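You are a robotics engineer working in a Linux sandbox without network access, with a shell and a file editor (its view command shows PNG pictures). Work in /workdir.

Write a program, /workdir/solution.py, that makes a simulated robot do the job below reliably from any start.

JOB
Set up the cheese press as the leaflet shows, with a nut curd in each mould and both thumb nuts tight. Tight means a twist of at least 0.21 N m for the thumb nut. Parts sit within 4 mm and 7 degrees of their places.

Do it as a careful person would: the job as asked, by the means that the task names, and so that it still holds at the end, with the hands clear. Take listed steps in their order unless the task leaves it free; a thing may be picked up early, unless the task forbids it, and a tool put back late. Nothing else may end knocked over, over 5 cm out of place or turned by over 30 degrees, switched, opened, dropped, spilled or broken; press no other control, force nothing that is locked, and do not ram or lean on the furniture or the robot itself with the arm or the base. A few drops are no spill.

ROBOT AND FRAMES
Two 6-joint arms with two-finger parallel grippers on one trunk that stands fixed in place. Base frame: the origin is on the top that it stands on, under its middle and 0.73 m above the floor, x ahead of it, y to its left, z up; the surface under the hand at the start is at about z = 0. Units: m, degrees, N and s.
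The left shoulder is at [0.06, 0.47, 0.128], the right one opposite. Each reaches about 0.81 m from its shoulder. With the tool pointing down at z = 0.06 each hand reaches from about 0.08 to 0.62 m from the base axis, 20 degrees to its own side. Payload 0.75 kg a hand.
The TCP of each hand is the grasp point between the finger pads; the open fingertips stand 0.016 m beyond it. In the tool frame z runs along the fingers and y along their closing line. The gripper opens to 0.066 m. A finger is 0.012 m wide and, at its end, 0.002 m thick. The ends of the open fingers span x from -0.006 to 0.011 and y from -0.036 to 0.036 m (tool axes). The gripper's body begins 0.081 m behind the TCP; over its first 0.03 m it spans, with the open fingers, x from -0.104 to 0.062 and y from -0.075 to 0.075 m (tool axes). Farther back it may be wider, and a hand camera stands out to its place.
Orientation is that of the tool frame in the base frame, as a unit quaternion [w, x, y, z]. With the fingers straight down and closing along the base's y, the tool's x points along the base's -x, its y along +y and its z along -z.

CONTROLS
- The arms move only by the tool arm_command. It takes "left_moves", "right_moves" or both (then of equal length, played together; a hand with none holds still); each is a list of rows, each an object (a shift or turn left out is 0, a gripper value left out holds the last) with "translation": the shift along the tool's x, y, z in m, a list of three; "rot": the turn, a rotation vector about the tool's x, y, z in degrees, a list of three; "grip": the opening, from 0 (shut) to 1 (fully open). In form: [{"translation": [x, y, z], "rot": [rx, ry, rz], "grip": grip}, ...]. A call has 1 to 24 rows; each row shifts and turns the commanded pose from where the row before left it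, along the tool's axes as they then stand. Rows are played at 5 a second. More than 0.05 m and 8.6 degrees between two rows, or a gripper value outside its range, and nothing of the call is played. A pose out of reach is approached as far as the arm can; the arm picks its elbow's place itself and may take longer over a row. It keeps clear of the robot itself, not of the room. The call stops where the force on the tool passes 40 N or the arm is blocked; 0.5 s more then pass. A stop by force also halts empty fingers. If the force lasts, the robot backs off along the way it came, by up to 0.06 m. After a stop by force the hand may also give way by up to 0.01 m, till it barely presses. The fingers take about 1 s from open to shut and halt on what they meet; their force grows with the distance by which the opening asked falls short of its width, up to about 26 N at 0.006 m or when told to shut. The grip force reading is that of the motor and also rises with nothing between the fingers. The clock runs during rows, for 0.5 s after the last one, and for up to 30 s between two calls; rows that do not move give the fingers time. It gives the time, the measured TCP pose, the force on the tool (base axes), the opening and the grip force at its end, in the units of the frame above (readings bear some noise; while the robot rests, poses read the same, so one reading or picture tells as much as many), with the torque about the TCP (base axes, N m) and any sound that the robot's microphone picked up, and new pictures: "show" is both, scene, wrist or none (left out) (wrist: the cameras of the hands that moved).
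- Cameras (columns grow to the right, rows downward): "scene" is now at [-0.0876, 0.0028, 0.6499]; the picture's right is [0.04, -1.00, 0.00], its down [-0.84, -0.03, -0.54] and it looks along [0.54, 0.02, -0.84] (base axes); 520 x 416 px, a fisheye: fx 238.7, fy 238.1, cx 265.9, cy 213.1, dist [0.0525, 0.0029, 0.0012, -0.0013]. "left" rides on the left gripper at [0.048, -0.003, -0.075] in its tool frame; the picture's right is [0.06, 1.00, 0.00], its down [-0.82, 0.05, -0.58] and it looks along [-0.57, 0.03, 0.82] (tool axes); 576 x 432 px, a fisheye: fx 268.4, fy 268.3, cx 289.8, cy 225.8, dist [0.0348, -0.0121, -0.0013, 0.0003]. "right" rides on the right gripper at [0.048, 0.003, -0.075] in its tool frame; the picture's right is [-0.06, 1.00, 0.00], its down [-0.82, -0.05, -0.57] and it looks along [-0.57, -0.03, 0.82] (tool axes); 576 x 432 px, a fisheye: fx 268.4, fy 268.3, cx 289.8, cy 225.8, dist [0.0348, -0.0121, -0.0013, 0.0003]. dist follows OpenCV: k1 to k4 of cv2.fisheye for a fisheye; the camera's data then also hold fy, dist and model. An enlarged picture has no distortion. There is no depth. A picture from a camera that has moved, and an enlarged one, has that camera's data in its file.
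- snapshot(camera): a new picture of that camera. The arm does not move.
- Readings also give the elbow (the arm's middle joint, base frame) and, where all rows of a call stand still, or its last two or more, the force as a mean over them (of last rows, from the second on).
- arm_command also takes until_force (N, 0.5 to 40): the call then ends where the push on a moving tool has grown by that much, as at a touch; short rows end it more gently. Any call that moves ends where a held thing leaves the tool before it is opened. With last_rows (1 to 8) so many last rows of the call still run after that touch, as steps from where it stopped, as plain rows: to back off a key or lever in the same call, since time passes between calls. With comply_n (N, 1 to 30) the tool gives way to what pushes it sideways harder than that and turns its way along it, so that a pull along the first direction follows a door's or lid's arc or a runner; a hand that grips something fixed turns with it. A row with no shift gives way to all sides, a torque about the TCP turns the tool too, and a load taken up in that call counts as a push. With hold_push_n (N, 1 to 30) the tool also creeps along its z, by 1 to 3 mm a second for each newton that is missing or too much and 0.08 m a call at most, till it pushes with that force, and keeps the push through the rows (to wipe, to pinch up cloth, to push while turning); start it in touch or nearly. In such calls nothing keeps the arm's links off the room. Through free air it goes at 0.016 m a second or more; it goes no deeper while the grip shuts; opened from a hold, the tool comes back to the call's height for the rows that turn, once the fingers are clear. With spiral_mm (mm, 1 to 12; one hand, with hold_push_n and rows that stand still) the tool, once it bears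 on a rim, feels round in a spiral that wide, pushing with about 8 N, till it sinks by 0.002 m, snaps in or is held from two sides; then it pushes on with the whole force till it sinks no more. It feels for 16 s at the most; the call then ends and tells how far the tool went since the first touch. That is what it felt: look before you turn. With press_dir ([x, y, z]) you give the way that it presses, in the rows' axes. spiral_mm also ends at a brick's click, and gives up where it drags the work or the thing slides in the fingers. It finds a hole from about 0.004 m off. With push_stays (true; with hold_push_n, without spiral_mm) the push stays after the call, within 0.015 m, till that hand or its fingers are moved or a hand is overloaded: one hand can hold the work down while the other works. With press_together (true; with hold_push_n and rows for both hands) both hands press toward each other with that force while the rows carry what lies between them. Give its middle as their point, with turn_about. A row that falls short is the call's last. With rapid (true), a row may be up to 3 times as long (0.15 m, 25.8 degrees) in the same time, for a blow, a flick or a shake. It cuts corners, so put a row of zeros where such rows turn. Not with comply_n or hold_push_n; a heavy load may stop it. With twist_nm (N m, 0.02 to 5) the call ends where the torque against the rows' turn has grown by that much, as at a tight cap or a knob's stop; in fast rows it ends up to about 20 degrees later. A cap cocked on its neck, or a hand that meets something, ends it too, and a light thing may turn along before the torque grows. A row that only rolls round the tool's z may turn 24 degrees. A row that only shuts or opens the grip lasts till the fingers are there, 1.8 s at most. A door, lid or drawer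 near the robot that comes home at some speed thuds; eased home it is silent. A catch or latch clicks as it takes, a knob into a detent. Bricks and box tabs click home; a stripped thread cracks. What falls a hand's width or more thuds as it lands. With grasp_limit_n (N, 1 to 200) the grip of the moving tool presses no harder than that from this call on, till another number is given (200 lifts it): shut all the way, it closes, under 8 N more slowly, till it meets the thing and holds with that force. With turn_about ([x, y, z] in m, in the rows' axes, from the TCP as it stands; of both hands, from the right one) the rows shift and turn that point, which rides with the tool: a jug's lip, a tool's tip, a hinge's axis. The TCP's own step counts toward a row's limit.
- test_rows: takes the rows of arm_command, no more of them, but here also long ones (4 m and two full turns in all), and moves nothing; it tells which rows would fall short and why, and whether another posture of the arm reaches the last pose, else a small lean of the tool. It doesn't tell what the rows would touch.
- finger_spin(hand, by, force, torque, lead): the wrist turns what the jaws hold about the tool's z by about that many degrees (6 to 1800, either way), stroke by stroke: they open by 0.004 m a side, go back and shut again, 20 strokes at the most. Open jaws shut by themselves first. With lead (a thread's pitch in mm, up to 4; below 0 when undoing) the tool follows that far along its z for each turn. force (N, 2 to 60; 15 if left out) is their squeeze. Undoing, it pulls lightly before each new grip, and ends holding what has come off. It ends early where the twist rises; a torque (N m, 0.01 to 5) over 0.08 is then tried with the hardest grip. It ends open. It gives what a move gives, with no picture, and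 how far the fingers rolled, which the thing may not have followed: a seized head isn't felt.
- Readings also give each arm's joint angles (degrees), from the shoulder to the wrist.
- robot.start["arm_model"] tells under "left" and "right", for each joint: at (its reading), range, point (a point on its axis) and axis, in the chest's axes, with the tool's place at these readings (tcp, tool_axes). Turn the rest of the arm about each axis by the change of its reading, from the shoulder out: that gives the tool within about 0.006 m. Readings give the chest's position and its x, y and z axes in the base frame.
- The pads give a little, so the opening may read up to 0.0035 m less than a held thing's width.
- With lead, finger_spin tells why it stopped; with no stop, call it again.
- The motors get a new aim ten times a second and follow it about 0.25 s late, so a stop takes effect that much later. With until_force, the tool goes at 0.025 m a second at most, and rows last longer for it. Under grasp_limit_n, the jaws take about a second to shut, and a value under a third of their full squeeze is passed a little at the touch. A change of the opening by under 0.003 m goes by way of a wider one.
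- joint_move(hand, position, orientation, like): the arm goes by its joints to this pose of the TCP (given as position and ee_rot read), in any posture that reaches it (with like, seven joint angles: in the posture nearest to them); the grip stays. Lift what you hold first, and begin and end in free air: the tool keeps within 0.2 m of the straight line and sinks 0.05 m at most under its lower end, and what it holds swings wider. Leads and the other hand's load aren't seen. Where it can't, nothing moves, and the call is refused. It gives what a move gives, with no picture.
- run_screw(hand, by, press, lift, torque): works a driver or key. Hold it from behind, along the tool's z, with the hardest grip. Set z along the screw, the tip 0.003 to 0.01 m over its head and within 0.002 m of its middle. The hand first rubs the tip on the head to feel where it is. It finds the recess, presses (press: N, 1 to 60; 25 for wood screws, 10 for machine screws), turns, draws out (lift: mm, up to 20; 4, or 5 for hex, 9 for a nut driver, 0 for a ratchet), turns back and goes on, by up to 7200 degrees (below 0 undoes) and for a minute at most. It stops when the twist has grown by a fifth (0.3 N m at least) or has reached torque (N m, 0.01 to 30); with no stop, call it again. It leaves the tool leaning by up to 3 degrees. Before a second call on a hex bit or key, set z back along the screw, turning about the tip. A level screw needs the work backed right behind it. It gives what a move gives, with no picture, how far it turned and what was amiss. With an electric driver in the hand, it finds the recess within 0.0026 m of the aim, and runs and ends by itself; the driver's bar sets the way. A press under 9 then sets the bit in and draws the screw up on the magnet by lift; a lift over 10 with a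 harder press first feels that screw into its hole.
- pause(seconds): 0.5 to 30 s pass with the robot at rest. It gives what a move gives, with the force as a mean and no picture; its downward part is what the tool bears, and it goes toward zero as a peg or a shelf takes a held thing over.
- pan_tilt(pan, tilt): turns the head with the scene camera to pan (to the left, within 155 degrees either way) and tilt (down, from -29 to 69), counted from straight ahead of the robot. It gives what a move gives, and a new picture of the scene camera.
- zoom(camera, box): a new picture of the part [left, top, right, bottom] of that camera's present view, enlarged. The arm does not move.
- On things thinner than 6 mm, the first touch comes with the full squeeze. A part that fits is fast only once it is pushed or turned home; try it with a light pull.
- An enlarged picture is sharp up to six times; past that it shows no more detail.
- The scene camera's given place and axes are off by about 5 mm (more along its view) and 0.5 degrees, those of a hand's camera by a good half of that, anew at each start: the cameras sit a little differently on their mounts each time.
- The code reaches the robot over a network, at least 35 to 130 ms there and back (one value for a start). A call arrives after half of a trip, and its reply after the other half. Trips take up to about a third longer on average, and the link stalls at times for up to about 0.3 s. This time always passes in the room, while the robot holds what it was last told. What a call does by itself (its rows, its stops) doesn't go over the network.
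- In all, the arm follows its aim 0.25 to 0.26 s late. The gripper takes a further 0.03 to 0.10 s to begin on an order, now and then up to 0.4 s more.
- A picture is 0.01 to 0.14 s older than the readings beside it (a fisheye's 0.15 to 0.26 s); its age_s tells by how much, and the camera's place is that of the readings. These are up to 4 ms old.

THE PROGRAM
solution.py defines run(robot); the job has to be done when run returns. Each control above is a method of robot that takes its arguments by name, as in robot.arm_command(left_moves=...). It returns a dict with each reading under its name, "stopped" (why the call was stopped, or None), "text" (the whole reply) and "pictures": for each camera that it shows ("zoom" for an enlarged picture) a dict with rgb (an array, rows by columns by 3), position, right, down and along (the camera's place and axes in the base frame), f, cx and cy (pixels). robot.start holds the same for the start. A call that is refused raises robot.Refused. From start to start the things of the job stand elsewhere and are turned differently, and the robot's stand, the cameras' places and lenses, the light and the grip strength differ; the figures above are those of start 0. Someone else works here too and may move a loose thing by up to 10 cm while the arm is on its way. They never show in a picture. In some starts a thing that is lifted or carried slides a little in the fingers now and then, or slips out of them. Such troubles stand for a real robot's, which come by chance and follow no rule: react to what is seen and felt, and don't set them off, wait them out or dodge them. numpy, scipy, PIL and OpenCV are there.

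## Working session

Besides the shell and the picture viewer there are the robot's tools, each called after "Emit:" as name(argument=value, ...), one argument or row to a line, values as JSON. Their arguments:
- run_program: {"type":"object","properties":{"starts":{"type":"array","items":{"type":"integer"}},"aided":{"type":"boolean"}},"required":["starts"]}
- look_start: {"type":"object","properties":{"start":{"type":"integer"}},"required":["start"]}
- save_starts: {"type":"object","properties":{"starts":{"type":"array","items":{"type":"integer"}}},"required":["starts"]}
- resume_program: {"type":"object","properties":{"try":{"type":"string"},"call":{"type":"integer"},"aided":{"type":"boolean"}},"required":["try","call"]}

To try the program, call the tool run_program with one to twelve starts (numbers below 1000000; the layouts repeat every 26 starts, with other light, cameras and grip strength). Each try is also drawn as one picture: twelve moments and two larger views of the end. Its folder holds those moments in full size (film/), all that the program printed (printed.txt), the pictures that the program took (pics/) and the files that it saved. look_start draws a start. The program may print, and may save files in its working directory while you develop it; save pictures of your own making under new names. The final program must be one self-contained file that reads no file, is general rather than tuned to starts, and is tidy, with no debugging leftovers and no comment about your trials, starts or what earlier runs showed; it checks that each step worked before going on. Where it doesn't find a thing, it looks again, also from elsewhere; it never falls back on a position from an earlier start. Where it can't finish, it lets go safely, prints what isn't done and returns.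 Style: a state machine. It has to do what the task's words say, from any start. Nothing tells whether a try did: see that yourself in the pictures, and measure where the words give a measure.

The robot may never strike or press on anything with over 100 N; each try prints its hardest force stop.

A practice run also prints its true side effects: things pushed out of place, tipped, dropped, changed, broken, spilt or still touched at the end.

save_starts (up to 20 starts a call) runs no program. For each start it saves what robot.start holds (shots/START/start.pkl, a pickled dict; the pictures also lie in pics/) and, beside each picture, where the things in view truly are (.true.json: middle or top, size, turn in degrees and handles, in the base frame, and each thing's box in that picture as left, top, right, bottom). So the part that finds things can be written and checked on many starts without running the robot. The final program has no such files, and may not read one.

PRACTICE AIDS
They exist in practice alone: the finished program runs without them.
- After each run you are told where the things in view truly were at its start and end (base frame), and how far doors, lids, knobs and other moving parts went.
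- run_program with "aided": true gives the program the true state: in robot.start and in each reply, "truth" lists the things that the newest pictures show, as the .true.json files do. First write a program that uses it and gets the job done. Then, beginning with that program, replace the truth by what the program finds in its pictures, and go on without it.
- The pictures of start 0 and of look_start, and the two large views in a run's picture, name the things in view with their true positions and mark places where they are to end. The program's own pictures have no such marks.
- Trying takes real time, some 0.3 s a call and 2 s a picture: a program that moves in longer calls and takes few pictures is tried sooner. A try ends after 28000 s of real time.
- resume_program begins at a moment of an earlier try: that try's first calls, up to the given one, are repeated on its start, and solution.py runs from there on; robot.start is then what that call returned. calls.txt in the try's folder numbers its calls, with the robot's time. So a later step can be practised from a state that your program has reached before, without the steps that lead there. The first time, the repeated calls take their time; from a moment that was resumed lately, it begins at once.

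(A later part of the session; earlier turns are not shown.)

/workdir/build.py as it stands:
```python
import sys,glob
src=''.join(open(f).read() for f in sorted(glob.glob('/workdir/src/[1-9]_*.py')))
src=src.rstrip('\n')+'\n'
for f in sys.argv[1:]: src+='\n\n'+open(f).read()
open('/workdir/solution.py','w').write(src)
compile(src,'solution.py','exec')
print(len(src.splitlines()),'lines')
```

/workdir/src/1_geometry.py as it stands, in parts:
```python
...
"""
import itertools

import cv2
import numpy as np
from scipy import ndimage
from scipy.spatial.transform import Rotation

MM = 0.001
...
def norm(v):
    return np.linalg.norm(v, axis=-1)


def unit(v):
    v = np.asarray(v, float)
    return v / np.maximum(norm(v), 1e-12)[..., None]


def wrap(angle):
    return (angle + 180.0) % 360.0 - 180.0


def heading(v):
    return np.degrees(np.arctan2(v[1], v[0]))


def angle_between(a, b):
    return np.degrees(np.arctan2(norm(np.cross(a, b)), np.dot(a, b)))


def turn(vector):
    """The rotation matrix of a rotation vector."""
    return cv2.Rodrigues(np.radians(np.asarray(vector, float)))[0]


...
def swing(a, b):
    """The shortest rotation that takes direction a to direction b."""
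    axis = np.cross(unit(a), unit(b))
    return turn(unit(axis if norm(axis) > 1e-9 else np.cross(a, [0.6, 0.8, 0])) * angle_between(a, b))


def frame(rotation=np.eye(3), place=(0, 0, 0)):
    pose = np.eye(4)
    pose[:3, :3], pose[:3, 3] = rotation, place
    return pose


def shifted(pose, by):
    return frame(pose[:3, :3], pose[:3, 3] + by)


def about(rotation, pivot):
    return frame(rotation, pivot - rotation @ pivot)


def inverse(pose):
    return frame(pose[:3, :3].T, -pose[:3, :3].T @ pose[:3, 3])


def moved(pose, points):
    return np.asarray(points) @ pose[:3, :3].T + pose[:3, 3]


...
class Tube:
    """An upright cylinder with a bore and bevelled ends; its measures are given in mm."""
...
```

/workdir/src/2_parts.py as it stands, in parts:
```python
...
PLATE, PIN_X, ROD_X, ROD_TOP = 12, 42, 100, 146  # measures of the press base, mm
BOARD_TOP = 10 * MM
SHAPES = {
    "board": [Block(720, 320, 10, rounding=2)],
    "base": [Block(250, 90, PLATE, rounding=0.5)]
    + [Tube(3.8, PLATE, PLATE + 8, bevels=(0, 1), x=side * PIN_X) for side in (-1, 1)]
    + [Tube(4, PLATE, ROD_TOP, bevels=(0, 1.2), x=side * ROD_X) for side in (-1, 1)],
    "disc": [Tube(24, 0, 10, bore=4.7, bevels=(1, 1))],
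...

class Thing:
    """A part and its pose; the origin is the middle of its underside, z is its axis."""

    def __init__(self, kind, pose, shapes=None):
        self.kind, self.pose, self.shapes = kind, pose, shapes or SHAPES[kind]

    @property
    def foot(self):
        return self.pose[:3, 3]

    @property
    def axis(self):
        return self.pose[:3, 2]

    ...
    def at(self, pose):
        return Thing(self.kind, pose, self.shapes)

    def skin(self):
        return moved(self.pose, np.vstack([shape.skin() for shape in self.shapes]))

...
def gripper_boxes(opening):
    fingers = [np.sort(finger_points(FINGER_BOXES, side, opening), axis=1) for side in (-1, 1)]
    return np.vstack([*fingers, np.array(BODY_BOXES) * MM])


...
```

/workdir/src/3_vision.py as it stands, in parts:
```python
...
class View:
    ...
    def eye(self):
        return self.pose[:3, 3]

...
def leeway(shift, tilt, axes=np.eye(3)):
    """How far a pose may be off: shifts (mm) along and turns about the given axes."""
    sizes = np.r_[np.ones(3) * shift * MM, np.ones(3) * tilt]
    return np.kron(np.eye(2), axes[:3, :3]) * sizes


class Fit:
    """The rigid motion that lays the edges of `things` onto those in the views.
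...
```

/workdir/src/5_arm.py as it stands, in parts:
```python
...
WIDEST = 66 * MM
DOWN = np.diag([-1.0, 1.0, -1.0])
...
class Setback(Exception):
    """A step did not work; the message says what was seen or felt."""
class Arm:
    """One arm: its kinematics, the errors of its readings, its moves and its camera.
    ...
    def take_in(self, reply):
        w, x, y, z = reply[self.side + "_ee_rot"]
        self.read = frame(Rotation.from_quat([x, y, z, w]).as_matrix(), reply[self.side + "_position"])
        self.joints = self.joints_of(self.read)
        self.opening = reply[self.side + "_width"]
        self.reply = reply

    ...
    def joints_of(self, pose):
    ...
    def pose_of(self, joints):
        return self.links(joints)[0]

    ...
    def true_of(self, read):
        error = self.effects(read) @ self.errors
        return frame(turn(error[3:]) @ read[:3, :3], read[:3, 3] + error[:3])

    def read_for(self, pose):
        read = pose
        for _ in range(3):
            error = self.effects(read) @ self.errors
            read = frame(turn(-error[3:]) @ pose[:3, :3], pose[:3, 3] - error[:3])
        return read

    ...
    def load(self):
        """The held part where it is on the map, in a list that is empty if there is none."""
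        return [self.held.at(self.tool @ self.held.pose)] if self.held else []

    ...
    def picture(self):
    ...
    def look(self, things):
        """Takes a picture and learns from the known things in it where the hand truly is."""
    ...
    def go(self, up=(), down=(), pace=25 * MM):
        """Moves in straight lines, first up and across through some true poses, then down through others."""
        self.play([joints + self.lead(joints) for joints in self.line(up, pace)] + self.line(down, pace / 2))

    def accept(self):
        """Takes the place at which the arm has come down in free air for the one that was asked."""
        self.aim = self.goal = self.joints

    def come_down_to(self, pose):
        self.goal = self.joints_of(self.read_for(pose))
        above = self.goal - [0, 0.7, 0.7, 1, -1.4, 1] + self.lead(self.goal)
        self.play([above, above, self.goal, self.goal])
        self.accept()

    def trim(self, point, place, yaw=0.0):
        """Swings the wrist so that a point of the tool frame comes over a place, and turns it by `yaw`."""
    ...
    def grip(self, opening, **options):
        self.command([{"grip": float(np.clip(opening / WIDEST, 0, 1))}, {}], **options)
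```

```bash
cd /workdir && cat > src/4_table.py <<'E'
# ---------------------------------------------------------------- the map of the table

class Table:
    """What is known of the room: board, press base, leaflet, the loose parts and the seated ones."""

    def __init__(self, robot):
        self.robot = robot
        self.board = self.base = self.leaflet = None
        self.loose, self.seated = [], {}

    @property
    def press(self):
        return [self.base, *self.seated.values()]

    @property
    def things(self):
        return [self.board, *self.press, *self.loose]

    def beyond(self, thing, points):
        """How far points lie outside the outline of the board or the base; below zero inside it."""
        gaps = np.abs(moved(inverse(thing.pose), points)[..., :2]) - thing.shapes[0].half[:2]
        return norm(np.maximum(gaps, 0)) + np.minimum(gaps.max(-1), 0)

    def ground(self, points, margin=0.0):
        height = BOARD_TOP * (self.beyond(self.board, points) < margin)
        plate = points[..., 2] - moved(inverse(self.base.pose), points)[..., 2] + PLATE * MM
        return np.where(self.beyond(self.base, points) < margin, plate, height)

    def obstacles(self, without=()):
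        trunk = Tube(60, 0, 400).skin()
        skins = [thing.skin() for thing in [*self.press, *self.loose] if thing not in without]
        return np.vstack([trunk, self.leaflet, *skins])

    def seat(self, step):
        """The pose at which a part belongs; what goes over a disc or into a mould follows that."""
        kind, end = step
        place = np.array([end * PARTS[kind].x, 0, PARTS[kind].seat]) * MM
        guide = self.seated.get((PARTS[kind].guide, end))
        if guide:
            place[:2] = moved(inverse(self.base.pose), guide.foot)[:2]
        return self.base.pose @ frame(place=place)


E
python3 - <<'E'
p='/workdir/src/2_parts.py'; s=open(p).read()
s=s.replace('''

class Thing:''','''
# In mm: the width at the grip, the grip's height on the part, the seat along the base and above its
# underside, the height at which the part first meets what guides it, and the part that does so.
Part = namedtuple("Part", "width grip x seat entry guide")
PARTS = {
    "disc": Part(48, 5, PIN_X, PLATE, PLATE + 8, None),
    "mould": Part(58, 35, PIN_X, PLATE, PLATE + 10, "disc"),
    "curd": Part(46, 19, PIN_X, PLATE + 10, PLATE + 50, "mould"),
    "follower": Part(24, 22, PIN_X, PLATE + 38, PLATE + 50, "mould"),
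    "bar": Part(30, 5, 0, PLATE + 74, ROD_TOP, None),
    "spring": Part(17, 12, ROD_X, PLATE + 86, ROD_TOP, None),
    "nut": Part(31, 6, ROD_X, PLATE + 110, ROD_TOP, None),
}
STEPS = [(kind, end) for kind in PARTS for end in ((0,) if kind == "bar" else (-1, 1))]


class Thing:''',1)
open(p,'w').write(s)
p='/workdir/src/1_geometry.py'; s=open(p).read()
s=s.replace("import itertools\n","import itertools\nfrom collections import Counter, namedtuple\n").replace("from scipy.spatial.transform","from scipy.spatial import cKDTree\nfrom scipy.spatial.transform")
open(p,'w').write(s)
E
cat > src/6_plan.py <<'E'
# ---------------------------------------------------------------- planning

PAD = np.array([3, 0, 13]) * MM  # where the fingertips bear, in the tool frame
Stance = namedtuple("Stance", "cost tool")
Plan = namedtuple("Plan", "cost arm part hold step spot")
NO_STANCE, NO_PLAN = Stance(np.inf, None), Plan(np.inf, *[None] * 5)


def cheapest(options, default):
    return min([default, *options], key=lambda option: option.cost)


def gape(kind):
    """The opening with which the fingers come to a part or leave it."""
    return min(WIDEST, (PARTS[kind].width + 16) * MM)


def holds(kind):
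    """The ways to hold a part, as their cost and its pose in the tool frame, the best first."""
    pitches = (0, 15, 30) if kind == "bar" else (0, 15, 30, 45, 58)
    offsets = (0, 25, 50, 75) if kind == "bar" else (0,)
    ways = []
    for pitch, offset in {(a * p, b * o) for p in pitches for o in offsets for a in (-1, 1) for b in (-1, 1)}:
        tool = frame(DOWN @ turn(Y * pitch), np.array([offset, 0, PARTS[kind].grip]) * MM) @ frame(place=-PAD)
        ways.append(((pitch / 10) ** 2 + (offset / 25) ** 2, inverse(tool)))
    return sorted(ways, key=lambda way: way[0])


def clearance(tool, boxes, points):
    points = moved(inverse(tool), points[norm(points - moved(tool, -0.08 * Z)) < 0.24])[:, None]
    return norm(np.maximum(0, np.maximum(boxes[:, 0] - points, points - boxes[:, 1]))).min(initial=1)


def upward(tool):
    """The direction nearest to straight up in which the fingers slide along a part."""
    return unit(Z - tool[2, 1] * tool[:3, 1])


def within_reach(arm, tool):
    """The pose, leaned outward or inward about its place as far as it takes to reach it."""
    across = np.cross(unit((tool[:3, 3] - arm.shoulder) * [1, 1, 0]), Z)
    for lean in sorted(range(-39, 60, 3), key=abs):
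        leaned = about(turn(across * lean), tool[:3, 3]) @ tool
        if arm.spare(leaned) >= 0:
            return leaned
    raise Setback(f"the way is out of the {arm.side} arm's reach")


def stance(table, arm, part, hold, rise, without=(), yaws=None):
    """The best pose of the tool on a part, from which it can go up by `rise` without turning."""
    obstacles, boxes = table.obstacles(without), gripper_boxes(gape(part.kind))
    corners = np.array([list(itertools.product(*box.T)) for box in boxes]).reshape(-1, 3)
    best = NO_STANCE
    for yaw in yaws or range(0, 360, 180 if part.kind == "bar" else 15):
        tool = part.pose @ frame(turn(Z * yaw)) @ inverse(hold)
        if tool[2, 2] > -0.45 or abs(tool[2, 1]) > 0.5:
            continue
        way = [shifted(tool, upward(tool) * height) for height in np.linspace(0, rise, 4)]
        spare = min(arm.spare(way[0]), arm.spare(way[-1]))
        low = moved(tool, corners)
        if spare < 0 or (low[:, 2] - table.ground(low, 2 * MM)).min() < -1.5 * MM:
            continue
        near = obstacles[obstacles[:, 2] > low[:, 2].min() + MM]
        gap = min(clearance(pose, boxes, near) for pose in way) / MM
        if gap > 2:
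            outlook = tool[:3, 0] @ (table.board.foot - tool[:3, 3])
            cost = ((max(0, 14 - gap) / 3) ** 2 + (max(0, 8 - spare) / 5) ** 2 + 4 * abs(tool[2, 1]) + 2 * outlook
                    + (arm.joints_of(tool)[5] / 150) ** 2)
            best = cheapest([Stance(cost, tool)], best)
    return best


def seating(table, arm, step, hold, yaws=None):
    """The stance in which a held part is let go on the press."""
    kind, end = step
    if kind == "nut" and angle_between(-Z, hold[:3, 2]) > 8:
        return NO_STANCE
    level = PARTS[kind].seat
    if kind == "nut":
        level = ROD_TOP - 4
    if kind == "curd":
        tips = moved(inverse(hold), np.array([(-2, 0, 16), (9, 0, 16)]) * MM)
        level = max(level, PARTS[kind].entry + 3 - tips[:, 2].min() / MM)
    part = Thing(kind, table.seat(step) @ frame(place=(level - PARTS[kind].seat) * MM * Z))
    below = [thing for (_, other), thing in table.seated.items() if end * other >= 0]
    return stance(table, arm, part, hold, (PARTS[kind].entry + 14 - level) * MM, below, yaws)


def picking(table, arm, part, hold, yaws=None):
    return stance(table, arm, part, hold, 45 * MM, [part], yaws)


def direct_plan(table, arms, parts, steps):
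    best = NO_PLAN
    for (cost, hold), arm in itertools.product(holds(parts[0].kind), arms):
        if cost - 1 > best.cost:
            break
        pick, part = min(((picking(table, arm, p, hold).cost, p) for p in parts), key=lambda pair: pair[0])
        if cost + pick - 0.5 < best.cost:
            place, step = min((seating(table, arm, s, hold).cost, s) for s in steps)
            best = cheapest([Plan(cost + pick + place, arm, part, hold, step, None)], best)
    return best


def free_spots(table, part, arms):
    """Flat, free places for a part that the given arms can get to, the handiest first."""
    outline = part.at(np.eye(4)).skin() * [1, 1, 0]
    outline = np.unique(outline.round(4), axis=0)
    others = cKDTree(table.obstacles([part])[:, :2])
    grid = np.mgrid[0.12:0.48:0.015, -0.33:0.331:0.015, 0:1].reshape(3, -1).T + table.board.foot * Y
    reach = np.max([norm((grid - arm.shoulder)[:, :2]) for arm in arms], axis=0)
    spots = []
    for yaw in range(0, 180, 15 if part.kind == "bar" else 180):
        points = grid[:, None] + outline @ turn(Z * yaw).T
        edge = table.beyond(table.board, points)
        on_board, on_table = edge.max(1) < -2 * MM, edge.min(1) > 12 * MM
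        gap = others.query(points[..., :2], distance_upper_bound=0.06)[0].min(1)
        cost = 40 * np.maximum(np.abs(reach - 0.4) - 0.08, 0) + 80 * np.maximum(0.045 - gap, 0) + on_table
        spots += [(cost[i], frame(turn(Z * yaw), grid[i] + Z * BOARD_TOP * on_board[i]))
                  for i in np.flatnonzero((on_board | on_table) & (gap > 12 * MM) & (edge.max(1) < 0.1))]
    chosen = []
    for _, pose in sorted(spots, key=lambda spot: spot[0]):
        if len(chosen) < 6 and all(norm((pose - other)[:3, 3]) > 0.025 for other in chosen):
            chosen.append(pose)
    return [part.at(pose) for pose in chosen]


def route(table, arm, end):
    """Poses from the tool's present one to `end`: up, across just clear of everything, and down."""
    first, last = arm.joints, arm.joints_of(arm.read_for(end))
    count = 2 + int(np.abs((last - first) / [3.5, 3.5, 5, 6, 6, 7.5]).max())
    poses = [arm.true_of(arm.pose_of(joints)) for joints in np.linspace(first, last, count)]
    boxes, obstacles = gripper_boxes(arm.opening), table.obstacles()
    if arm.held:
        boxes = np.vstack([boxes, [(arm.held.skin().min(0), arm.held.skin().max(0))]])
    heights = np.array([pose[2, 3] for pose in poses])
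    for index, pose in list(enumerate(poses))[1:-1]:
        while clearance(shifted(pose, (heights[index] - pose[2, 3]) * Z), boxes, obstacles) < 18 * MM and heights[index] < 0.3:
            heights[index] += 10 * MM
    heights = ndimage.maximum_filter1d(heights, 3)
    heights = np.minimum(np.maximum.accumulate(heights), np.maximum.accumulate(heights[::-1])[::-1])
    poses = [poses[0], *(shifted(pose, (height - pose[2, 3]) * Z) for pose, height in zip(poses, heights)), end]
    way = []
    for start, stop in zip(poses, poses[1:]):
        count = 1 + int(abs(stop[2, 3] - start[2, 3]) / 0.024)
        way += [within_reach(arm, shifted(stop, (start - stop)[:3, 3] * left / count)) for left in range(count)[::-1]]
    return way[:-count], way[-count:]


E
cat > exp/e3.py <<'E'
import pickle,time
np.set_printoptions(precision=2,suppress=True,linewidth=200)
def truth_things(T):
    out=[]
    bd=[t for t in T if 'board' in t['name']]
    for t in T:
        k=t['name'].split()[-1]
        if k not in SHAPES: continue
        R=turn(Z*t['yaw']); c=np.array(t['centre'])
        if t['tilt']>3 and bd:
            b=bd[0]; l=turn(Z*b['yaw']).T@(c-b['centre']); i=np.argmax(np.abs(l[:2])-[.36,.16]); o=turn(Z*b['yaw'])[:,i]*np.sign(l[i])
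            R=turn(Z*heading(o))@turn(Y*t['tilt'])
        th=Thing(k,frame(R)); th.pose[:3,3]=c-R[:,2]*th.height/2; th.t=t; out.append(th)
    return out
def run(robot):
    F=open('log.txt','w')
    def P(*a): print(*a,file=F,flush=True)
    T=Table(robot); W=truth_things(robot.start['truth'])
    T.board=[w for w in W if w.kind=='board'][0]; T.base=[w for w in W if w.kind=='base'][0]
    T.leaflet=np.array([(.535+.72*z,y+T.board.foot[1],z) for z in np.arange(0,.27,.02) for y in np.arange(-.22,.23,.02)])
    A=[Arm(robot,s) for s in('left','right')]
    T.loose=[w for w in W if w.kind in PARTS]
    def travel(a,pose):
        a.go(*route(T,a,pose))
    def park(a): travel(a,frame(DOWN,[.28,a.shoulder[1]*.9,.24]))
    for a in A:
        v=a.look(W); park(a)
    def survey():
        tr=robot.pan_tilt(pan=0,tilt=57)['truth']; W=truth_things(tr+[T.board.t]); T.loose=[]
        for w in W:
            if w.kind=='base': P('base moved',(w.foot-T.base.foot)*1000,w.t['yaw'])
            if w.kind not in PARTS: continue
            if T.beyond(T.base,w.foot)<0: P('   on base',w.kind,moved(inverse(T.base.pose),w.foot)*1000,w.t['tilt'])
            else: T.loose.append(w)
    def inhand(a,v,sp):
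        f=Fit([v],a.load,leeway(*sp,a.tool),moved(a.tool,PAD),starts=20); a.held=a.held.at(inverse(a.tool)@f.motion@a.load[0].pose)
        P('  inhand %.2f'%f.support,a.held.foot*1000,np.degrees(a.held.axis[:2]))
    for kind in PARTS:
      for n in range(1 if kind=='bar' else 2):
        survey(); t=time.process_time()
        pl=direct_plan(T,A,[p for p in T.loose if p.kind==kind],[s for s in STEPS if s[0]==kind and s not in T.seated])
        a,part,hold,step=pl.arm,pl.part,pl.hold,pl.step
        P('==',step,a.side,'cost %.1f'%pl.cost,part.foot,'pitch',angle_between(-Z,hold[:3,2]),'t %.1f'%(time.process_time()-t))
        tool=picking(T,a,part,hold).tool
        a.grip(gape(kind)); travel(a,shifted(tool,upward(tool)*.045)); a.accept()
        for h in (.018,0,None):
            v=a.look(T.things); f=Fit([v],[part],leeway([2,2,.4],1),part.middle,[o for o in T.things if o is not part],starts=10)
            part.pose=f.motion@part.pose; tool=f.motion@tool
            P('  look %.2f part %.2f'%(v.support,f.support),(moved(f.motion,part.middle)-part.middle)*1000,'off',(inverse(tool)@a.tool)[:3,3]*1000)
            if f.support<.3: P('LOST'); return
            if h: a.come_down_to(shifted(tool,upward(tool)*(part.height-PARTS[kind].grip*MM+.012)))
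            elif h==0: a.go(down=[tool],pace=.012)
        a.grip(0,grasp_limit_n=10 if kind=='curd' else 200); P('  width',a.opening,a.reply[a.side+'_finger_force'],'off',(inverse(tool)@a.tool)[:3,3]*1000)
        a.held=part.at(inverse(a.tool)@part.pose); a.held.pose[1,3]=0; T.loose.remove(part)
        a.go([shifted(tool,upward(tool)*.045)])
        v=a.look(T.things); inhand(a,v,([1.5,1,1],[1,3,1]))
        def goal(T): return seating(T,a,step,a.held.pose).tool
        tool=goal(T); ax=T.base.axis
        def level(tl): return moved(inverse(T.base.pose),(tl@a.held.pose)[:3,3])[2]*1000
        e=PARTS[kind].entry
        travel(a,shifted(tool,ax*(e+14-level(tool))*MM)); a.accept()
        for i in range(8):
            v=a.look(T.things); f=Fit([v],T.press,leeway(1,.3),a.load[0].foot,a.load,starts=10); inhand(a,v,([.7,.4,.4],[.3,1,.5]))
            seat=f.motion@T.seat(step); rel=inverse(seat)@a.load[0].pose
            yaw=wrap(2*heading(rel[:3,0]))/2 if kind=='bar' else 0
            P('  align %.2f %.2f'%(v.support,f.support),(moved(f.motion,a.load[0].foot)-a.load[0].foot)*1000,'rel',rel[:3,3]*1000,np.degrees(rel[:2,2]),'yaw %.2f'%yaw)
            fix=about(turn(-Z*yaw)@swing(a.load[0].axis,seat[:3,2]),a.load[0].foot)
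            place=moved(seat,(e+7-PARTS[kind].seat)*MM*Z)
            if i==0: a.come_down_to(shifted(fix@a.tool,place-a.load[0].foot)); continue
            if norm(rel[:2,3])<.0007 and abs(yaw)<.3: break
            a.trim(a.held.foot,a.load[0].foot+.7*(place-a.load[0].foot),-.7*yaw)
        start=a.tool; total=level(start)-level(tool)+(0 if kind=='curd' else 4)
        for d in np.r_[np.arange(4,total,4),total]:
            a.go(down=[shifted(start,-ax*d*MM)],pace=.008)
            rel=inverse(seat)@a.load[0].pose; lag=d-(level(start)-level(a.tool))
            P('   lower %.1f lag %.1f'%(d,lag),rel[:3,3]*1000,a.reply[a.side+'_wrist_force'])
            if lag>8: break
        a.picture()
        if kind=='nut':
            for k in range(6):
                r=robot.finger_spin(hand=a.side,by=1800,lead=1.5,torque=.25,force=15); a.take_in(r); P([l for l in r['text'].split('\n') if not l.startswith(('left_','right_','chest','head'))],level(a.tool),a.opening); a.picture()
            a.accept()
        a.grip(gape(kind)); T.seated[step]=Thing(kind,T.seat(step)); a.held=None
        a.go([shifted(a.tool,ax*.035)])
        v=a.look(T.things); p=T.seated[step]; f=Fit([v],[p],leeway([1,1,.3],.3),p.middle,T.press,starts=10); p.pose=f.motion@p.pose
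        P('  seated %.2f'%f.support,moved(inverse(T.base.pose),p.foot)*1000)
        park(a)
    survey()
E
python3 build.py exp/e3.py; python3 - <<'E'
import json,glob
for s in range(13):
    T=json.load(open(glob.glob(f'/workdir/shots/{s}/**/*scene*.true.json',recursive=True)[0]))
    T=T if isinstance(T,list) else T.get('things',T)
    print(s,[(t['name'].split()[-1],t['centre'][:2],t['yaw']) for t in T if t['name'] in('press base','cross bar')],[(t['name'].split()[-1],t['tilt']) for t in T if t.get('tilt',0)>3])
E
```

```text
955 lines
0 [('base', [0.244, -0.188], -100.0), ('bar', [0.41, -0.067], 91.0)] [('nut', 15)]
1 [('base', [0.347, -0.128], 90.0), ('bar', [0.425, -0.11], -90.0)] [('mould', 18), ('mould', 12), ('curd', 21), ('follower', 26)]
2 [('base', [0.298, -0.059], -91.0), ('bar', [0.418, -0.062], -91.0)] [('curd', 22), ('spring', 90)]
3 [('base', [0.238, -0.126], -170.0), ('bar', [0.463, 0.083], 98.0)] [('disc', 14), ('mould', 13), ('curd', 17), ('follower', 19), ('spring', 90)]
4 [('base', [0.305, -0.06], -90.0), ('bar', [0.42, -0.171], -105.0)] [('mould', 13), ('curd', 21)]
5 [('base', [0.305, -0.01], -90.0), ('bar', [0.425, -0.01], -90.0)] [('mould', 14)]
6 [('base', [0.283, 0.055], -80.0), ('bar', [0.425, -0.01], -90.0)] [('disc', 18), ('disc', 17), ('mould', 12)]
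7 [('base', [0.293, -0.146], 41.0), ('bar', [0.477, -0.127], -100.0)] [('disc', 22), ('mould', 12), ('curd', 20), ('curd', 19), ('spring', 90), ('nut', 15)]
8 [('base', [0.303, 0.033], -90.0), ('bar', [0.477, 0.015], -100.0)] [('mould', 11), ('mould', 10), ('curd', 20)]
9 [('base', [0.252, 0.073], 173.0), ('bar', [0.425, -0.01], -90.0)] [('curd', 19), ('follower', 15)]
10 [('base', [0.305, -0.01], -90.0), ('bar', [0.425, -0.01], -90.0)] [('disc', 16), ('disc', 26), ('mould', 13), ('nut', 16)]
11 [('base', [0.305, 0.04], -90.0), ('bar', [0.441, 0.055], -73.0)] [('mould', 13), ('curd', 19), ('curd', 22), ('follower', 15), ('follower', 23)]
12 [('base', [0.305, -0.11], -90.0), ('bar', [0.425, -0.11], -90.0)] [('mould', 12)]
```

Emit:
run_program(
  starts=[5],
  aided=true,
)

```text
start 5: the program ran to its end; ended at 531 s after 395 calls; force stops 0; side effects: none; picture: runs/011_start5/film.png
truly, at the start (base frame, m): press base middle [0.305, -0.01, 0.083], turned -90.0 degrees; drain disc middle [0.192, 0.267, 0.015], turned 69.0 degrees; drain disc middle [0.194, -0.296, 0.015], turned 54.0 degrees; cheese mould middle [0.171, 0.165, 0.031], turned -23.0 degrees; cheese mould middle [0.192, -0.069, 0.035], turned -1.0 degrees; nut curd middle [0.43, 0.163, 0.024], turned -95.0 degrees; nut curd middle [0.435, -0.368, 0.024], turned 165.0 degrees; wooden follower middle [0.352, 0.294, 0.028], turned -120.0 degrees; wooden follower middle [0.281, -0.24, 0.028], turned -75.0 degrees; press spring middle [0.258, 0.363, 0.012], turned 88.0 degrees; press spring middle [0.269, -0.296, 0.022], turned 2.0 degrees; cross bar middle [0.425, -0.01, 0.016], turned -90.0 degrees; thumb nut middle [0.506, 0.329, 0.018], turned 129.0 degrees; thumb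 nut middle [0.491, -0.049, 0.018], turned 52.0 degrees; green prep board middle [0.35, -0.01, 0.005], turned -90.0 degrees; leaflet middle [0.623, -0.01, 0.133], turned -90.0 degrees
truly, at the end (base frame, m): press base middle [0.305, -0.01, 0.083], turned -90.0 degrees; drain disc middle [0.305, 0.033, 0.031], turned 106.0 degrees; cheese mould middle [0.304, -0.052, 0.051], turned -82.0 degrees; cheese mould middle [0.279, -0.423, 0.025], turned -155.0 degrees; nut curd middle [0.306, 0.036, 0.05], turned 139.0 degrees; wooden follower middle [0.303, -0.053, 0.082], turned -106.0 degrees; wooden follower middle [0.306, 0.034, 0.082], turned -76.0 degrees; press spring middle [0.304, 0.091, 0.038], turned 79.0 degrees; press spring middle [0.306, -0.111, 0.038], turned -38.0 degrees; cross bar middle [0.424, -0.002, 0.016], turned -78.0 degrees; thumb nut middle [0.449, 0.295, 0.018], turned 108.0 degrees; thumb nut middle [0.491, -0.049, 0.018], turned 52.0 degrees; cream cloth middle [0.357, 0.5, 0.009], its own corners [[0.234, 0.405, 0.001], [0.241, 0.556, 0.001], [0.479, 0.601, 0.001], [0.478, 0.44, 0.001]], 43% lying open; red cloth middle [0.34, -0.514, 0.005], its own corners [[0.475, -0.444, 0.001], [0.468, -0.589, 0.001], [0.217, -0.615, 0.001], [0.21, -0.478, 0.001]], 56% lying open; leaflet middle [0.623, -0.01, 0.133], turned -90.0 degrees; green prep board middle [0.35, -0.01, 0.005], turned -90.0 degrees
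```

```bash
cd /workdir && d=$(ls -d runs/* | tail -1); echo $d; cat $d/log.txt | cut -c1-170 | head -130
```

```text
runs/011_start5
base moved [0. 0. 0.] -90.0
== ('disc', 1) right cost 1.6 [ 0.19 -0.3   0.01] pitch 14.999999999999998 t 1.9
  look 0.70 part 0.85 [ 0.43 -0.   -0.33] off [  9.47   3.03 -50.41]
  look 0.67 part 0.81 [ 0.15  0.21 -0.13] off [  6.37   1.55 -16.06]
  look 0.70 part 0.83 [ 0.05  0.07 -0.02] off [ 0.98  0.27 -0.8 ]
  width 0.0456 27.6 off [ 0.58 -6.27 -0.51]
  inhand 0.83 [ 0.68 -0.02 18.1 ] [16.73 -0.36]
  inhand 0.77 [ 0.52  0.11 18.16] [17.36 -0.27]
  align 0.72 0.74 [0.01 0.31 1.59] rel [ 3.21  0.14 14.48] [0.56 0.07] yaw 0.00
  inhand 0.80 [ 0.51  0.04 18.2 ] [17.6  -0.15]
  align 0.71 0.76 [0.17 0.48 2.27] rel [ 2.86  1.14 14.  ] [-0.06 -0.42] yaw 0.00
  inhand 0.79 [ 0.47  0.08 18.27] [17.43 -0.03]
  align 0.66 0.71 [0.12 0.38 2.  ] rel [ 2.51 -1.56 10.73] [-0.56  0.63] yaw 0.00
  inhand 0.75 [ 0.39  0.13 18.43] [18.04  0.08]
  align 0.67 0.73 [ 0.17 -0.05  1.54] rel [-0.04 -0.44 10.57] [ 0.31 -0.3 ] yaw 0.00
   lower 4.0 lag 1.7 [-2.27  0.86  8.25] [-1.5, -2.2, 1.7]
   lower 8.0 lag 5.5 [-2.41  0.85  8.06] [0.5, -1.6, 8.7]
   lower 12.0 lag 9.2 [-2.37  0.76  7.75] [-1.6, -5.5, 10.3]
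  seated 0.55 [41.94 -0.06 12.39]
base moved [0. 0. 0.] -90.0
   on base disc [42.  0. 16.] 0
== ('disc', -1) left cost 1.6 [0.19 0.27 0.01] pitch 14.999999999999998 t 0.7
  look 0.76 part 0.90 [-0.01  0.18 -0.13] off [ 10.04   4.6  -48.81]
  look 0.77 part 0.89 [ 0.13  0.06 -0.14] off [  4.48  -0.21 -17.37]
  look 0.81 part 0.86 [0.07 0.04 0.12] off [-1.3  -0.24 -0.48]
  width 0.0468 26.9 off [-1.1   2.34 -0.42]
  inhand 0.92 [ 2.46 -0.01 18.34] [14.42  0.49]
  inhand 0.78 [ 2.38  0.08 18.14] [14.96  0.47]
  align 0.68 0.79 [ 0.31 -0.24  1.64] rel [ 0.27 -1.01  5.51] [0.98 0.65] yaw 0.00
  inhand 0.84 [ 2.42  0.04 18.21] [14.75  0.46]
  align 0.71 0.80 [ 0.34 -0.46  1.56] rel [ 1.39 -0.2  25.59] [-0.99 -0.13] yaw 0.00
  inhand 0.87 [ 2.43  0.04 18.15] [14.42  0.47]
  align 0.71 0.80 [ 0.32 -0.38  1.67] rel [-1.37 -0.81 23.77] [0.24 0.08] yaw 0.00
  inhand 0.83 [ 2.45  0.02 18.14] [14.47  0.46]
  align 0.70 0.80 [ 0.35 -0.44  1.68] rel [ 0.82 -1.05 22.04] [-0.46  0.09] yaw 0.00
  inhand 0.83 [ 2.45  0.04 18.13] [14.49  0.47]
  align 0.72 0.81 [ 0.37 -0.39  1.66] rel [-0.28 -0.08 21.77] [-0.14 -0.22] yaw 0.00
   lower 4.0 lag 1.9 [ 0.81  0.2  19.7 ] [1.2, -2.2, 3.5]
   lower 8.0 lag 3.1 [ 0.9  -0.01 16.89] [1.6, -1.0, 2.5]
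   lower 12.0 lag 3.3 [ 0.78  0.2  13.09] [0.5, -1.7, 2.4]
   lower 16.0 lag 2.6 [-0.05 -0.38  8.4 ] [1.7, -2.4, 2.9]
   lower 20.0 lag 3.8 [ 0.14 -0.08  5.59] [1.0, -2.0, 1.1]
   lower 24.0 lag 4.2 [ 0.38 -0.25  2.  ] [1.8, -2.7, 8.2]
   lower 27.2 lag 7.4 [ 0.44 -0.27  1.88] [3.9, -5.1, 15.3]
  seated 0.63 [-41.54   0.64  13.2 ]
base moved [0. 0. 0.] -90.0
   on base disc [-42.   1.  16.] 0
   on base disc [42.  0. 16.] 0
== ('mould', -1) right cost 1.5 [ 0.19 -0.07  0.01] pitch 0.0 t 1.3
  look 0.61 part 0.83 [ 0.13 -0.07 -0.51] off [ -3.95   2.98 -52.78]
  look 0.59 part 0.79 [ 0.02  0.04 -0.  ] off [  1.24   1.68 -24.93]
  look 0.59 part 0.83 [ 0.05  0.02 -0.03] off [-0.37  0.5   0.57]
  width 0.0564 27.1 off [-0.33 -0.01  1.47]
  inhand 0.74 [ 2.65  0.15 46.5 ] [ 0.43 -0.32]
  inhand 0.77 [ 2.69  0.21 46.41] [ 0.31 -0.25]
  align 0.73 0.72 [ 0.27 -0.09  1.82] rel [ 4.36 -1.48 13.74] [-0.34  0.86] yaw 0.00
  inhand 0.76 [ 2.58  0.13 46.46] [ 0.41 -0.16]
  align 0.77 0.75 [ 0.18 -0.18  2.01] rel [ 1.8   2.04 24.47] [ 0.38 -0.54] yaw 0.00
  inhand 0.76 [ 2.68  0.16 46.44] [ 0.31 -0.2 ]
  align 0.76 0.76 [ 0.22 -0.14  1.98] rel [ 3.02 -0.91 20.26] [-0.14  0.26] yaw 0.00
  inhand 0.80 [ 2.65  0.12 46.46] [ 0.31 -0.14]
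  align 0.77 0.77 [ 0.23 -0.18  2.08] rel [-0.45 -0.34 20.14] [0.56 0.15] yaw 0.00
   lower 4.0 lag 3.3 [-3.28  0.87 19.45] [2.9, 3.6, 3.7]
   lower 8.0 lag 3.7 [-3.6   0.91 15.87] [1.7, 3.8, 3.5]
   lower 12.0 lag 4.5 [-3.82  1.42 12.67] [1.3, 3.0, 5.1]
   lower 16.0 lag 6.7 [-5.09  1.56 10.85] [6.2, 13.1, 15.0]
   lower 20.0 lag 10.2 [-5.48  1.8  10.36] [4.5, 8.6, 15.6]
  seated 0.72 [-42.06   0.87  14.3 ]
base moved [0. 0. 0.] -90.0
   on base disc [-42.   0.  16.] 0
   on base disc [42.  0. 16.] 0
   on base mould [-43.   1.  16.] 0
== ('mould', 1) left cost 2.0 [0.18 0.17 0.01] pitch 0.0 t 0.8
  look 0.75 part 0.87 [ 0.33 -0.01 -0.21] off [-12.67   0.76 -49.41]
  look 0.76 part 0.88 [ 0.13 -0.05  0.14] off [ -7.02   0.4  -25.39]
  look 0.73 part 0.88 [0.01 0.04 0.  ] off [0.13 0.25 0.55]
  width 0.0564 27.1 off [0.25 0.35 1.03]
  inhand 0.83 [ 2.56  0.1  46.86] [ 0.14 -0.09]
  inhand 0.79 [ 2.67  0.08 46.9 ] [ 0.15 -0.05]
  align 0.74 0.70 [ 0.07 -0.09  0.68] rel [-0.11 -4.96 13.85] [1.   0.85] yaw 0.00
  inhand 0.80 [ 2.64 -0.02 46.94] [0.18 0.07]
  align 0.74 0.69 [ 0.02 -0.03  0.55] rel [ 1.05  0.5  18.41] [-0.45 -0.06] yaw 0.00
  inhand 0.78 [ 2.64 -0.05 46.89] [0.2  0.11]
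  align 0.74 0.69 [ 0.02 -0.18  0.98] rel [-0.28 -0.3  16.36] [0.11 0.3 ] yaw 0.00
   lower 4.0 lag -2.8 [ 0.08 -0.25  9.57] [2.3, -6.7, 2.4]
   lower 8.0 lag -4.1 [-0.06 -0.15  4.28] [2.9, -8.3, 1.0]
   lower 12.0 lag -1.5 [-0.32 -0.17  2.87] [4.9, -10.8, 11.6]
   lower 16.0 lag 2.4 [-0.07  0.    2.74] [3.6, -8.8, 12.5]
   lower 20.0 lag 6.3 [1.05 0.9  2.6 ] [3.2, -8.4, 14.8]
   lower 21.4 lag 7.6 [1.26 0.89 2.58] [3.7, -8.9, 14.6]
  seated 0.40 [43.44  0.03 12.19]
base moved [0. 0. 0.] -90.0
   on base disc [-42.   0.  16.] 0
   on base disc [41.  0. 16.] 0
   on base mould [41.  1. 16.] 0
   on base mould [-43.   1.  16.] 0
== ('curd', -1) right cost -0.4 [ 0.43 -0.37  0.01] pitch 0.0 t 0.6
  look 0.79 part 0.77 [ 0.13 -0.15  0.02] off [ -0.87   0.02 -44.74]
  look 0.74 part 0.76 [-0.02  0.03 -0.07] off [ -1.05   1.34 -19.94]
  look 0.71 part 0.74 [ 0.08  0.03 -0.02] off [-1.46  0.41 -0.75]
  width 0.0437 8.6 off [-0.68  1.01  1.65]
  inhand 0.73 [ 3.58 -0.   30.35] [-0.23  0.24]
  inhand 0.73 [ 3.74  0.04 30.56] [-0.56  0.22]
  align 0.68 0.69 [0.39 0.99 1.28] rel [ 2.82  1.05 50.28] [0.2  0.05] yaw 0.00
  inhand 0.73 [ 3.79  0.   30.6 ] [-0.61  0.27]
  align 0.67 0.69 [0.29 0.99 2.63] rel [ 1.68  0.17 40.03] [-1.11  0.31] yaw 0.00
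  inhand 0.74 [ 3.76 -0.05 30.64] [-0.66  0.24]
  align 0.65 0.67 [0.36 0.81 2.31] rel [ 0.51 -1.14 39.96] [-1.    0.68] yaw 0.00
  inhand 0.72 [ 3.74 -0.   30.66] [-0.69  0.27]
  align 0.65 0.64 [0.32 0.79 2.37] rel [ 0.55  0.78 38.7 ] [-1.17  0.19] yaw 0.00
  inhand 0.73 [ 3.77 -0.05 30.66] [-0.72  0.26]
  align 0.64 0.68 [0.48 1.27 2.99] rel [ 0.82 -1.27 38.31] [-1.14  0.79] yaw 0.00
  inhand 0.71 [ 3.73 -0.01 30.66] [-0.72  0.26]
  align 0.65 0.65 [0.3  0.88 2.38] rel [ 0.37  0.8  37.5 ] [-1.14  0.26] yaw 0.00
  inhand 0.73 [ 3.77 -0.01 30.65] [-0.88  0.3 ]
  align 0.64 0.63 [0.37 0.9  2.43] rel [ 0.02 -0.27 37.89] [-1.3   0.56] yaw 0.00
   lower 4.0 lag 2.8 [-2.75  1.16 36.66] [3.2, 5.5, 2.7]
   lower 8.0 lag 0.0 [-1.91  0.56 29.94] [1.4, 3.8, 0.7]
   lower 12.0 lag -2.4 [-2.6   0.7  23.56] [7.3, 13.2, 8.9]
  seated 0.42 [-42.77  -0.51  22.01]
base moved [0. 0. 0.] -90.0
   on base disc [-43.   0.  16.] 0
   on base disc [41.  0. 16.] 0
   on base mould [41.  1. 16.] 0
   on base curd [-46.   1.  26.] 0
== ('curd', 1) left cost 2.2 [0.43 0.16 0.01] pitch 14.999999999999998 t 0.7
  look 0.75 part 0.90 [ 0.11 -0.11 -0.28] off [-13.91   2.61 -47.67]
  look 0.79 part 0.88 [ 0.04 -0.06  0.08] off [ -6.65   0.07 -19.95]
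  look 0.80 part 0.82 [ 0.04 -0.02  0.08] off [-0.51 -0.49  0.42]
  width 0.0437 7.6 off [ 0.81 -0.62  2.33]
```

```bash
cd /workdir && d=$(ls -d runs/* | tail -1); tail -n +131 $d/log.txt | grep -v "on base\|inhand 0.[6-9]" | cut -c1-150 | head -120
```

```text
  inhand 0.32 [ 7.75 -0.05 28.49] [-14.29   0.03]
  align 0.53 0.41 [-0.22  0.65  2.11] rel [ 0.23 -2.97 48.31] [ 0.53 -0.29] yaw 0.00
  inhand 0.34 [ 7.84  0.02 28.03] [-14.21  -0.01]
  align 0.54 0.38 [-0.32  0.25  0.53] rel [ 0.35 -1.25 49.47] [-0.39  0.7 ] yaw 0.00
  inhand 0.43 [ 8.69  0.01 28.49] [-15.68   0.  ]
  align 0.55 0.43 [0.02 0.13 0.87] rel [-2.83 -1.97 45.  ] [1.04 1.24] yaw 0.00
  inhand 0.39 [ 8.15  0.07 28.31] [-14.84  -0.02]
  align 0.55 0.39 [0.03 0.14 0.27] rel [ 0.98  0.03 46.56] [-0.03  0.58] yaw 0.00
  inhand 0.40 [ 8.29  0.12 28.21] [-14.97   0.01]
  align 0.54 0.40 [-0.35  0.1   0.63] rel [-1.16 -0.22 45.84] [0.8  1.08] yaw 0.00
  inhand 0.41 [ 8.37  0.12 28.35] [-15.16   0.05]
  align 0.54 0.39 [-0.09  0.11  0.41] rel [-0.76  0.31 45.65] [0.77 0.92] yaw 0.00
  inhand 0.43 [ 8.15  0.11 28.13] [-14.73   0.04]
  align 0.56 0.44 [-0.43  0.03  1.92] rel [ 0.67  1.57 43.58] [-0.14  0.45] yaw 0.00
  inhand 0.49 [ 8.38  0.06 28.4 ] [-15.18   0.07]
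  align 0.55 0.40 [0.06 0.1  0.86] rel [-0.3  -2.01 43.75] [0.37 1.25] yaw 0.00
   lower 4.0 lag 3.6 [ 1.12 -0.75 44.14] [-1.4, 3.9, 2.1]
   lower 8.0 lag 5.1 [ 2.76  0.06 41.71] [-0.9, 0.4, 2.2]
   lower 12.0 lag 6.1 [ 2.52  0.37 38.62] [-0.1, -0.9, 2.7]
   lower 14.3 lag 6.1 [ 2.55  0.83 36.41] [-0.2, -1.3, 2.2]
  seated 0.76 [43.55  0.13 22.04]
base moved [0. 0. 0.] -90.0
== ('follower', -1) right cost -0.4 [ 0.28 -0.24  0.01] pitch 0.0 t 0.5
  look 0.71 part 0.75 [ 0.1  -0.01  0.07] off [ -1.52   0.79 -49.29]
  look 0.68 part 0.72 [-0.05 -0.09 -0.04] off [  0.19   0.06 -24.87]
  look 0.59 part 0.65 [-0.05  0.04 -0.07] off [-1.34  1.11 -0.52]
  width 0.0226 27.3 off [-1.28  1.02  0.44]
  align 0.67 0.59 [0.03 0.22 2.03] rel [ 0.44  2.63 21.98] [-0.5   0.19] yaw 0.00
  align 0.65 0.57 [-0.21  0.46  2.53] rel [-0.53 -0.67 16.37] [-0.29  0.29] yaw 0.00
  align 0.65 0.60 [-0.06  0.62  2.41] rel [ 2.32 -1.45 13.24] [-1.47  0.64] yaw 0.00
  align 0.65 0.59 [0.37 0.36 2.12] rel [-0.03 -0.71 10.3 ] [-0.95 -0.05] yaw 0.00
  align 0.65 0.59 [0.13 0.4  2.5 ] rel [ 1.23 -0.77  8.55] [-1.64 -0.12] yaw 0.00
  align 0.62 0.57 [0.07 0.15 1.95] rel [-0.94  0.16  6.55] [-1.05 -0.37] yaw 0.00
  align 0.63 0.61 [-0.02  0.7   2.54] rel [ 0.83 -1.47  6.08] [-1.37  0.43] yaw 0.00
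  align 0.64 0.59 [-0.08  0.3   2.19] rel [-0.88  0.41  9.36] [-0.93 -0.11] yaw 0.00
   lower 4.0 lag 1.0 [-0.91  1.58  6.16] [4.4, 7.3, 3.6]
   lower 8.0 lag 0.1 [-0.45  1.46  1.25] [6.6, 12.7, 9.7]
   lower 12.0 lag 4.0 [-0.79  1.65  1.16] [7.2, 11.6, 12.6]
   lower 15.3 lag 7.4 [-1.3   1.8   1.19] [7.6, 10.6, 14.2]
  seated 0.50 [-44.     2.53  50.16]
base moved [0. 0. 0.] -90.0
== ('follower', 1) left cost 1.9 [0.35 0.29 0.01] pitch 14.999999999999998 t 0.6
  look 0.80 part 0.71 [ 0.03 -0.22 -0.23] off [-15.42   2.45 -45.31]
  look 0.79 part 0.73 [-0.03 -0.14 -0.04] off [ -7.08  -0.18 -25.67]
  look 0.76 part 0.71 [-0.03  0.06  0.17] off [ 0.24 -1.55  0.22]
  width 0.0226 26.7 off [-0.01 -1.26  0.4 ]
  align 0.58 0.53 [0.15 0.28 2.24] rel [-0.88 -5.67 19.46] [ 1.05 -0.42] yaw 0.00
  align 0.61 0.56 [-0.14  0.3   2.25] rel [ 0.94 -1.95 17.77] [-0.02  0.52] yaw 0.00
  align 0.59 0.55 [-0.02  0.09  2.22] rel [-2.28 -0.91 13.09] [0.74 0.03] yaw 0.00
  align 0.60 0.54 [-0.05  0.28  1.77] rel [ 0.69  0.   14.04] [0.49 0.17] yaw 0.00
   lower 4.0 lag 2.6 [ 1.76  1.63 12.6 ] [1.0, -2.9, 2.6]
   lower 8.0 lag 2.7 [1.23 1.33 8.71] [0.7, -2.7, 2.5]
   lower 12.0 lag 4.4 [1.81 1.43 6.4 ] [0.6, -2.1, 2.5]
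   lower 16.0 lag 6.4 [2.19 1.63 4.38] [0.1, 0.0, 2.8]
   lower 19.8 lag 7.7 [2.49 2.39 1.88] [1.5, -3.5, 10.5]
  seated 0.38 [43.6  -0.61 50.44]
base moved [0. 0. 0.] -90.0
== ('bar', 0) left cost 1.3 [ 0.42 -0.01  0.01] pitch 0.0 t 0.1
  look 0.76 part 0.94 [ 0.21  0.5  -0.24] off [  0.08   1.96 -43.62]
  look 0.80 part 0.94 [ 0.1   0.04 -0.48] off [ -2.65   1.03 -23.88]
  look 0.85 part 0.94 [ 0.01 -1.24 -0.4 ] off [ 1.28 -0.08  1.47]
  width 0.029 26.9 off [1.48 3.9  1.84]
  align 0.84 0.94 [-0.11  0.    0.02] rel [ 0.44 -0.22 60.  ] [1.22 0.47] yaw -0.09
  align 0.87 0.95 [ 0.01  0.   -0.  ] rel [-1.45 -1.05 78.22] [-1.36 -0.85] yaw 0.37
  align 0.80 0.98 [ 1.   -0.   -0.16] rel [-1.75 -2.95 76.21] [-0.83 -0.1 ] yaw 0.11
  align 0.86 0.98 [ 0.1   0.   -0.02] rel [ 0.9   0.82 76.43] [-1.36 -0.94] yaw -0.07
  align 0.86 0.98 [ 0.03  0.   -0.  ] rel [-0.34  0.06 76.6 ] [-0.98 -0.79] yaw -0.12
   lower 4.0 lag 2.0 [ 0.74  0.59 74.6 ] [1.9, -3.1, 3.2]
   lower 8.0 lag 0.5 [ 1.26  0.89 69.1 ] [2.1, -3.6, 3.2]
   lower 12.0 lag -2.6 [ 0.75  0.42 62.02] [2.8, -5.2, 3.1]
   lower 16.0 lag 0.6 [ 1.07  0.95 61.17] [5.3, -9.6, 12.0]
   lower 20.0 lag 4.6 [ 1.14  0.99 61.16] [3.5, -7.4, 13.8]
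   lower 24.0 lag 8.6 [ 1.26  1.07 61.21] [3.3, -6.6, 16.2]
  seated 0.15 [-0.7  -3.03 85.96]
base moved [0. 0. 0.] -90.0
== ('spring', -1) left cost -0.7 [0.26 0.36 0.  ] pitch 0.0 t 0.7
  look 0.63 part 0.67 [-0.11 -0.5  -0.11] off [ -3.61   0.77 -46.48]
  look 0.65 part 0.62 [ 0.12 -0.14  0.02] off [ -0.57   0.03 -24.26]
  look 0.66 part 0.64 [ 0.16 -0.46 -0.28] off [-0.27  0.15 -2.19]
  width 0.0158 26.6 off [-0.82 -0.5  -1.37]
  inhand 0.58 [ 1.47  0.37 26.58] [3.56 0.53]
  align 0.59 0.48 [-1.19 -0.1   1.24] rel [-2.08  2.35 55.74] [2.99 1.26] yaw 0.00
  inhand 0.57 [ 1.62  0.5  26.45] [3.19 0.47]
  align 0.59 0.45 [-0.24  0.87  0.6 ] rel [ 0.73 -0.84 56.69] [ 0.2  -0.74] yaw 0.00
  align 0.60 0.49 [-1.47  0.88  0.65] rel [-1.42 -1.03 53.32] [0.93 0.3 ] yaw 0.00
  inhand 0.59 [ 1.63  0.6  26.61] [3.3  0.32]
  align 0.59 0.47 [-0.28  0.65  0.77] rel [-0.   -1.75 52.85] [ 0.77 -0.36] yaw 0.00
  inhand 0.59 [ 1.38  0.54 26.58] [3.64 0.22]
  align 0.59 0.46 [0.16 0.38 0.71] rel [-0.11 -0.1  53.39] [ 0.68 -1.18] yaw 0.00
   lower 4.0 lag 2.7 [ 2.27  1.25 52.11] [1.2, -1.6, 3.5]
   lower 8.0 lag 4.4 [ 2.79  1.42 49.8 ] [0.7, -1.0, 3.3]
   lower 12.0 lag 3.5 [ 2.98  1.13 44.89] [1.6, -0.9, 2.9]
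   lower 16.0 lag 4.5 [ 3.06  1.14 41.89] [0.5, -0.7, 2.3]
   lower 20.0 lag 4.1 [ 2.81  1.09 37.5 ] [-0.1, -0.9, 2.7]
   lower 24.0 lag 3.3 [ 2.39  0.8  32.7 ] [1.3, -1.1, 2.6]
   lower 28.0 lag 4.4 [ 2.38  0.71 29.79] [-0.1, -1.3, 1.7]
   lower 32.0 lag 4.3 [ 2.71  0.98 25.68] [0.4, -1.5, 2.9]
   lower 36.0 lag 3.7 [ 2.02  0.39 21.09] [0.8, -0.5, 2.5]
   lower 40.0 lag 5.0 [ 2.69  0.99 18.37] [-0.7, -0.5, 2.6]
   lower 44.0 lag 5.3 [ 2.77  1.38 14.66] [-0.5, 1.1, 3.0]
   lower 48.0 lag 5.1 [ 2.62  1.35 10.47] [0.1, -0.3, 3.1]
   lower 52.0 lag 4.5 [2.61 1.16 5.86] [-0.2, 0.7, 3.4]
   lower 56.0 lag 5.3 [2.86 1.32 2.66] [-0.2, 2.2, 4.6]
   lower 58.2 lag 4.8 [ 2.76  1.23 -0.04] [0.0, 1.7, 4.8]
  seated 0.21 [-100.41   -0.69   97.97]
base moved [0. 0. 0.] -90.0
== ('spring', 1) right cost -0.6 [ 0.27 -0.3   0.01] pitch 0.0 t 0.2
  look 0.68 part 0.71 [-0.02  0.17 -0.07] off [ -0.67   3.12 -50.98]
  look 0.64 part 0.57 [-0.37 -0.09  0.12] off [ -1.2   -1.23 -23.57]
  look 0.66 part 0.55 [-0.25 -0.11 -0.16] off [-0.25  0.35 -0.45]
  width 0.0158 27.0 off [ 0.52 -0.22  0.34]
  align 0.63 0.51 [-0.66 -0.34  0.82] rel [ 1.93  0.15 60.29] [0.08 0.56] yaw 0.00
  align 0.63 0.49 [-0.55 -0.03  1.34] rel [ 1.15  1.75 53.55] [-0.42  0.06] yaw 0.00
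  align 0.65 0.50 [-0.75 -0.56  1.05] rel [ 1.28  0.34 52.59] [-0.64  0.49] yaw 0.00
  align 0.63 0.50 [-0.76  0.21  1.06] rel [ 0.53  0.42 51.54] [-0.53  0.63] yaw 0.00
   lower 4.0 lag 0.7 [ 0.02  0.15 48.27] [2.3, 2.4, 3.1]
   lower 8.0 lag 1.9 [-0.7   0.39 45.47] [1.9, 1.6, 4.1]
   lower 12.0 lag 2.6 [-0.33  0.99 42.09] [1.8, 0.4, 4.1]
   lower 16.0 lag 2.7 [-0.38  0.89 38.27] [1.5, 0.2, 4.7]
   lower 20.0 lag 2.3 [-0.15  0.74 33.79] [0.7, 2.1, 3.5]
```

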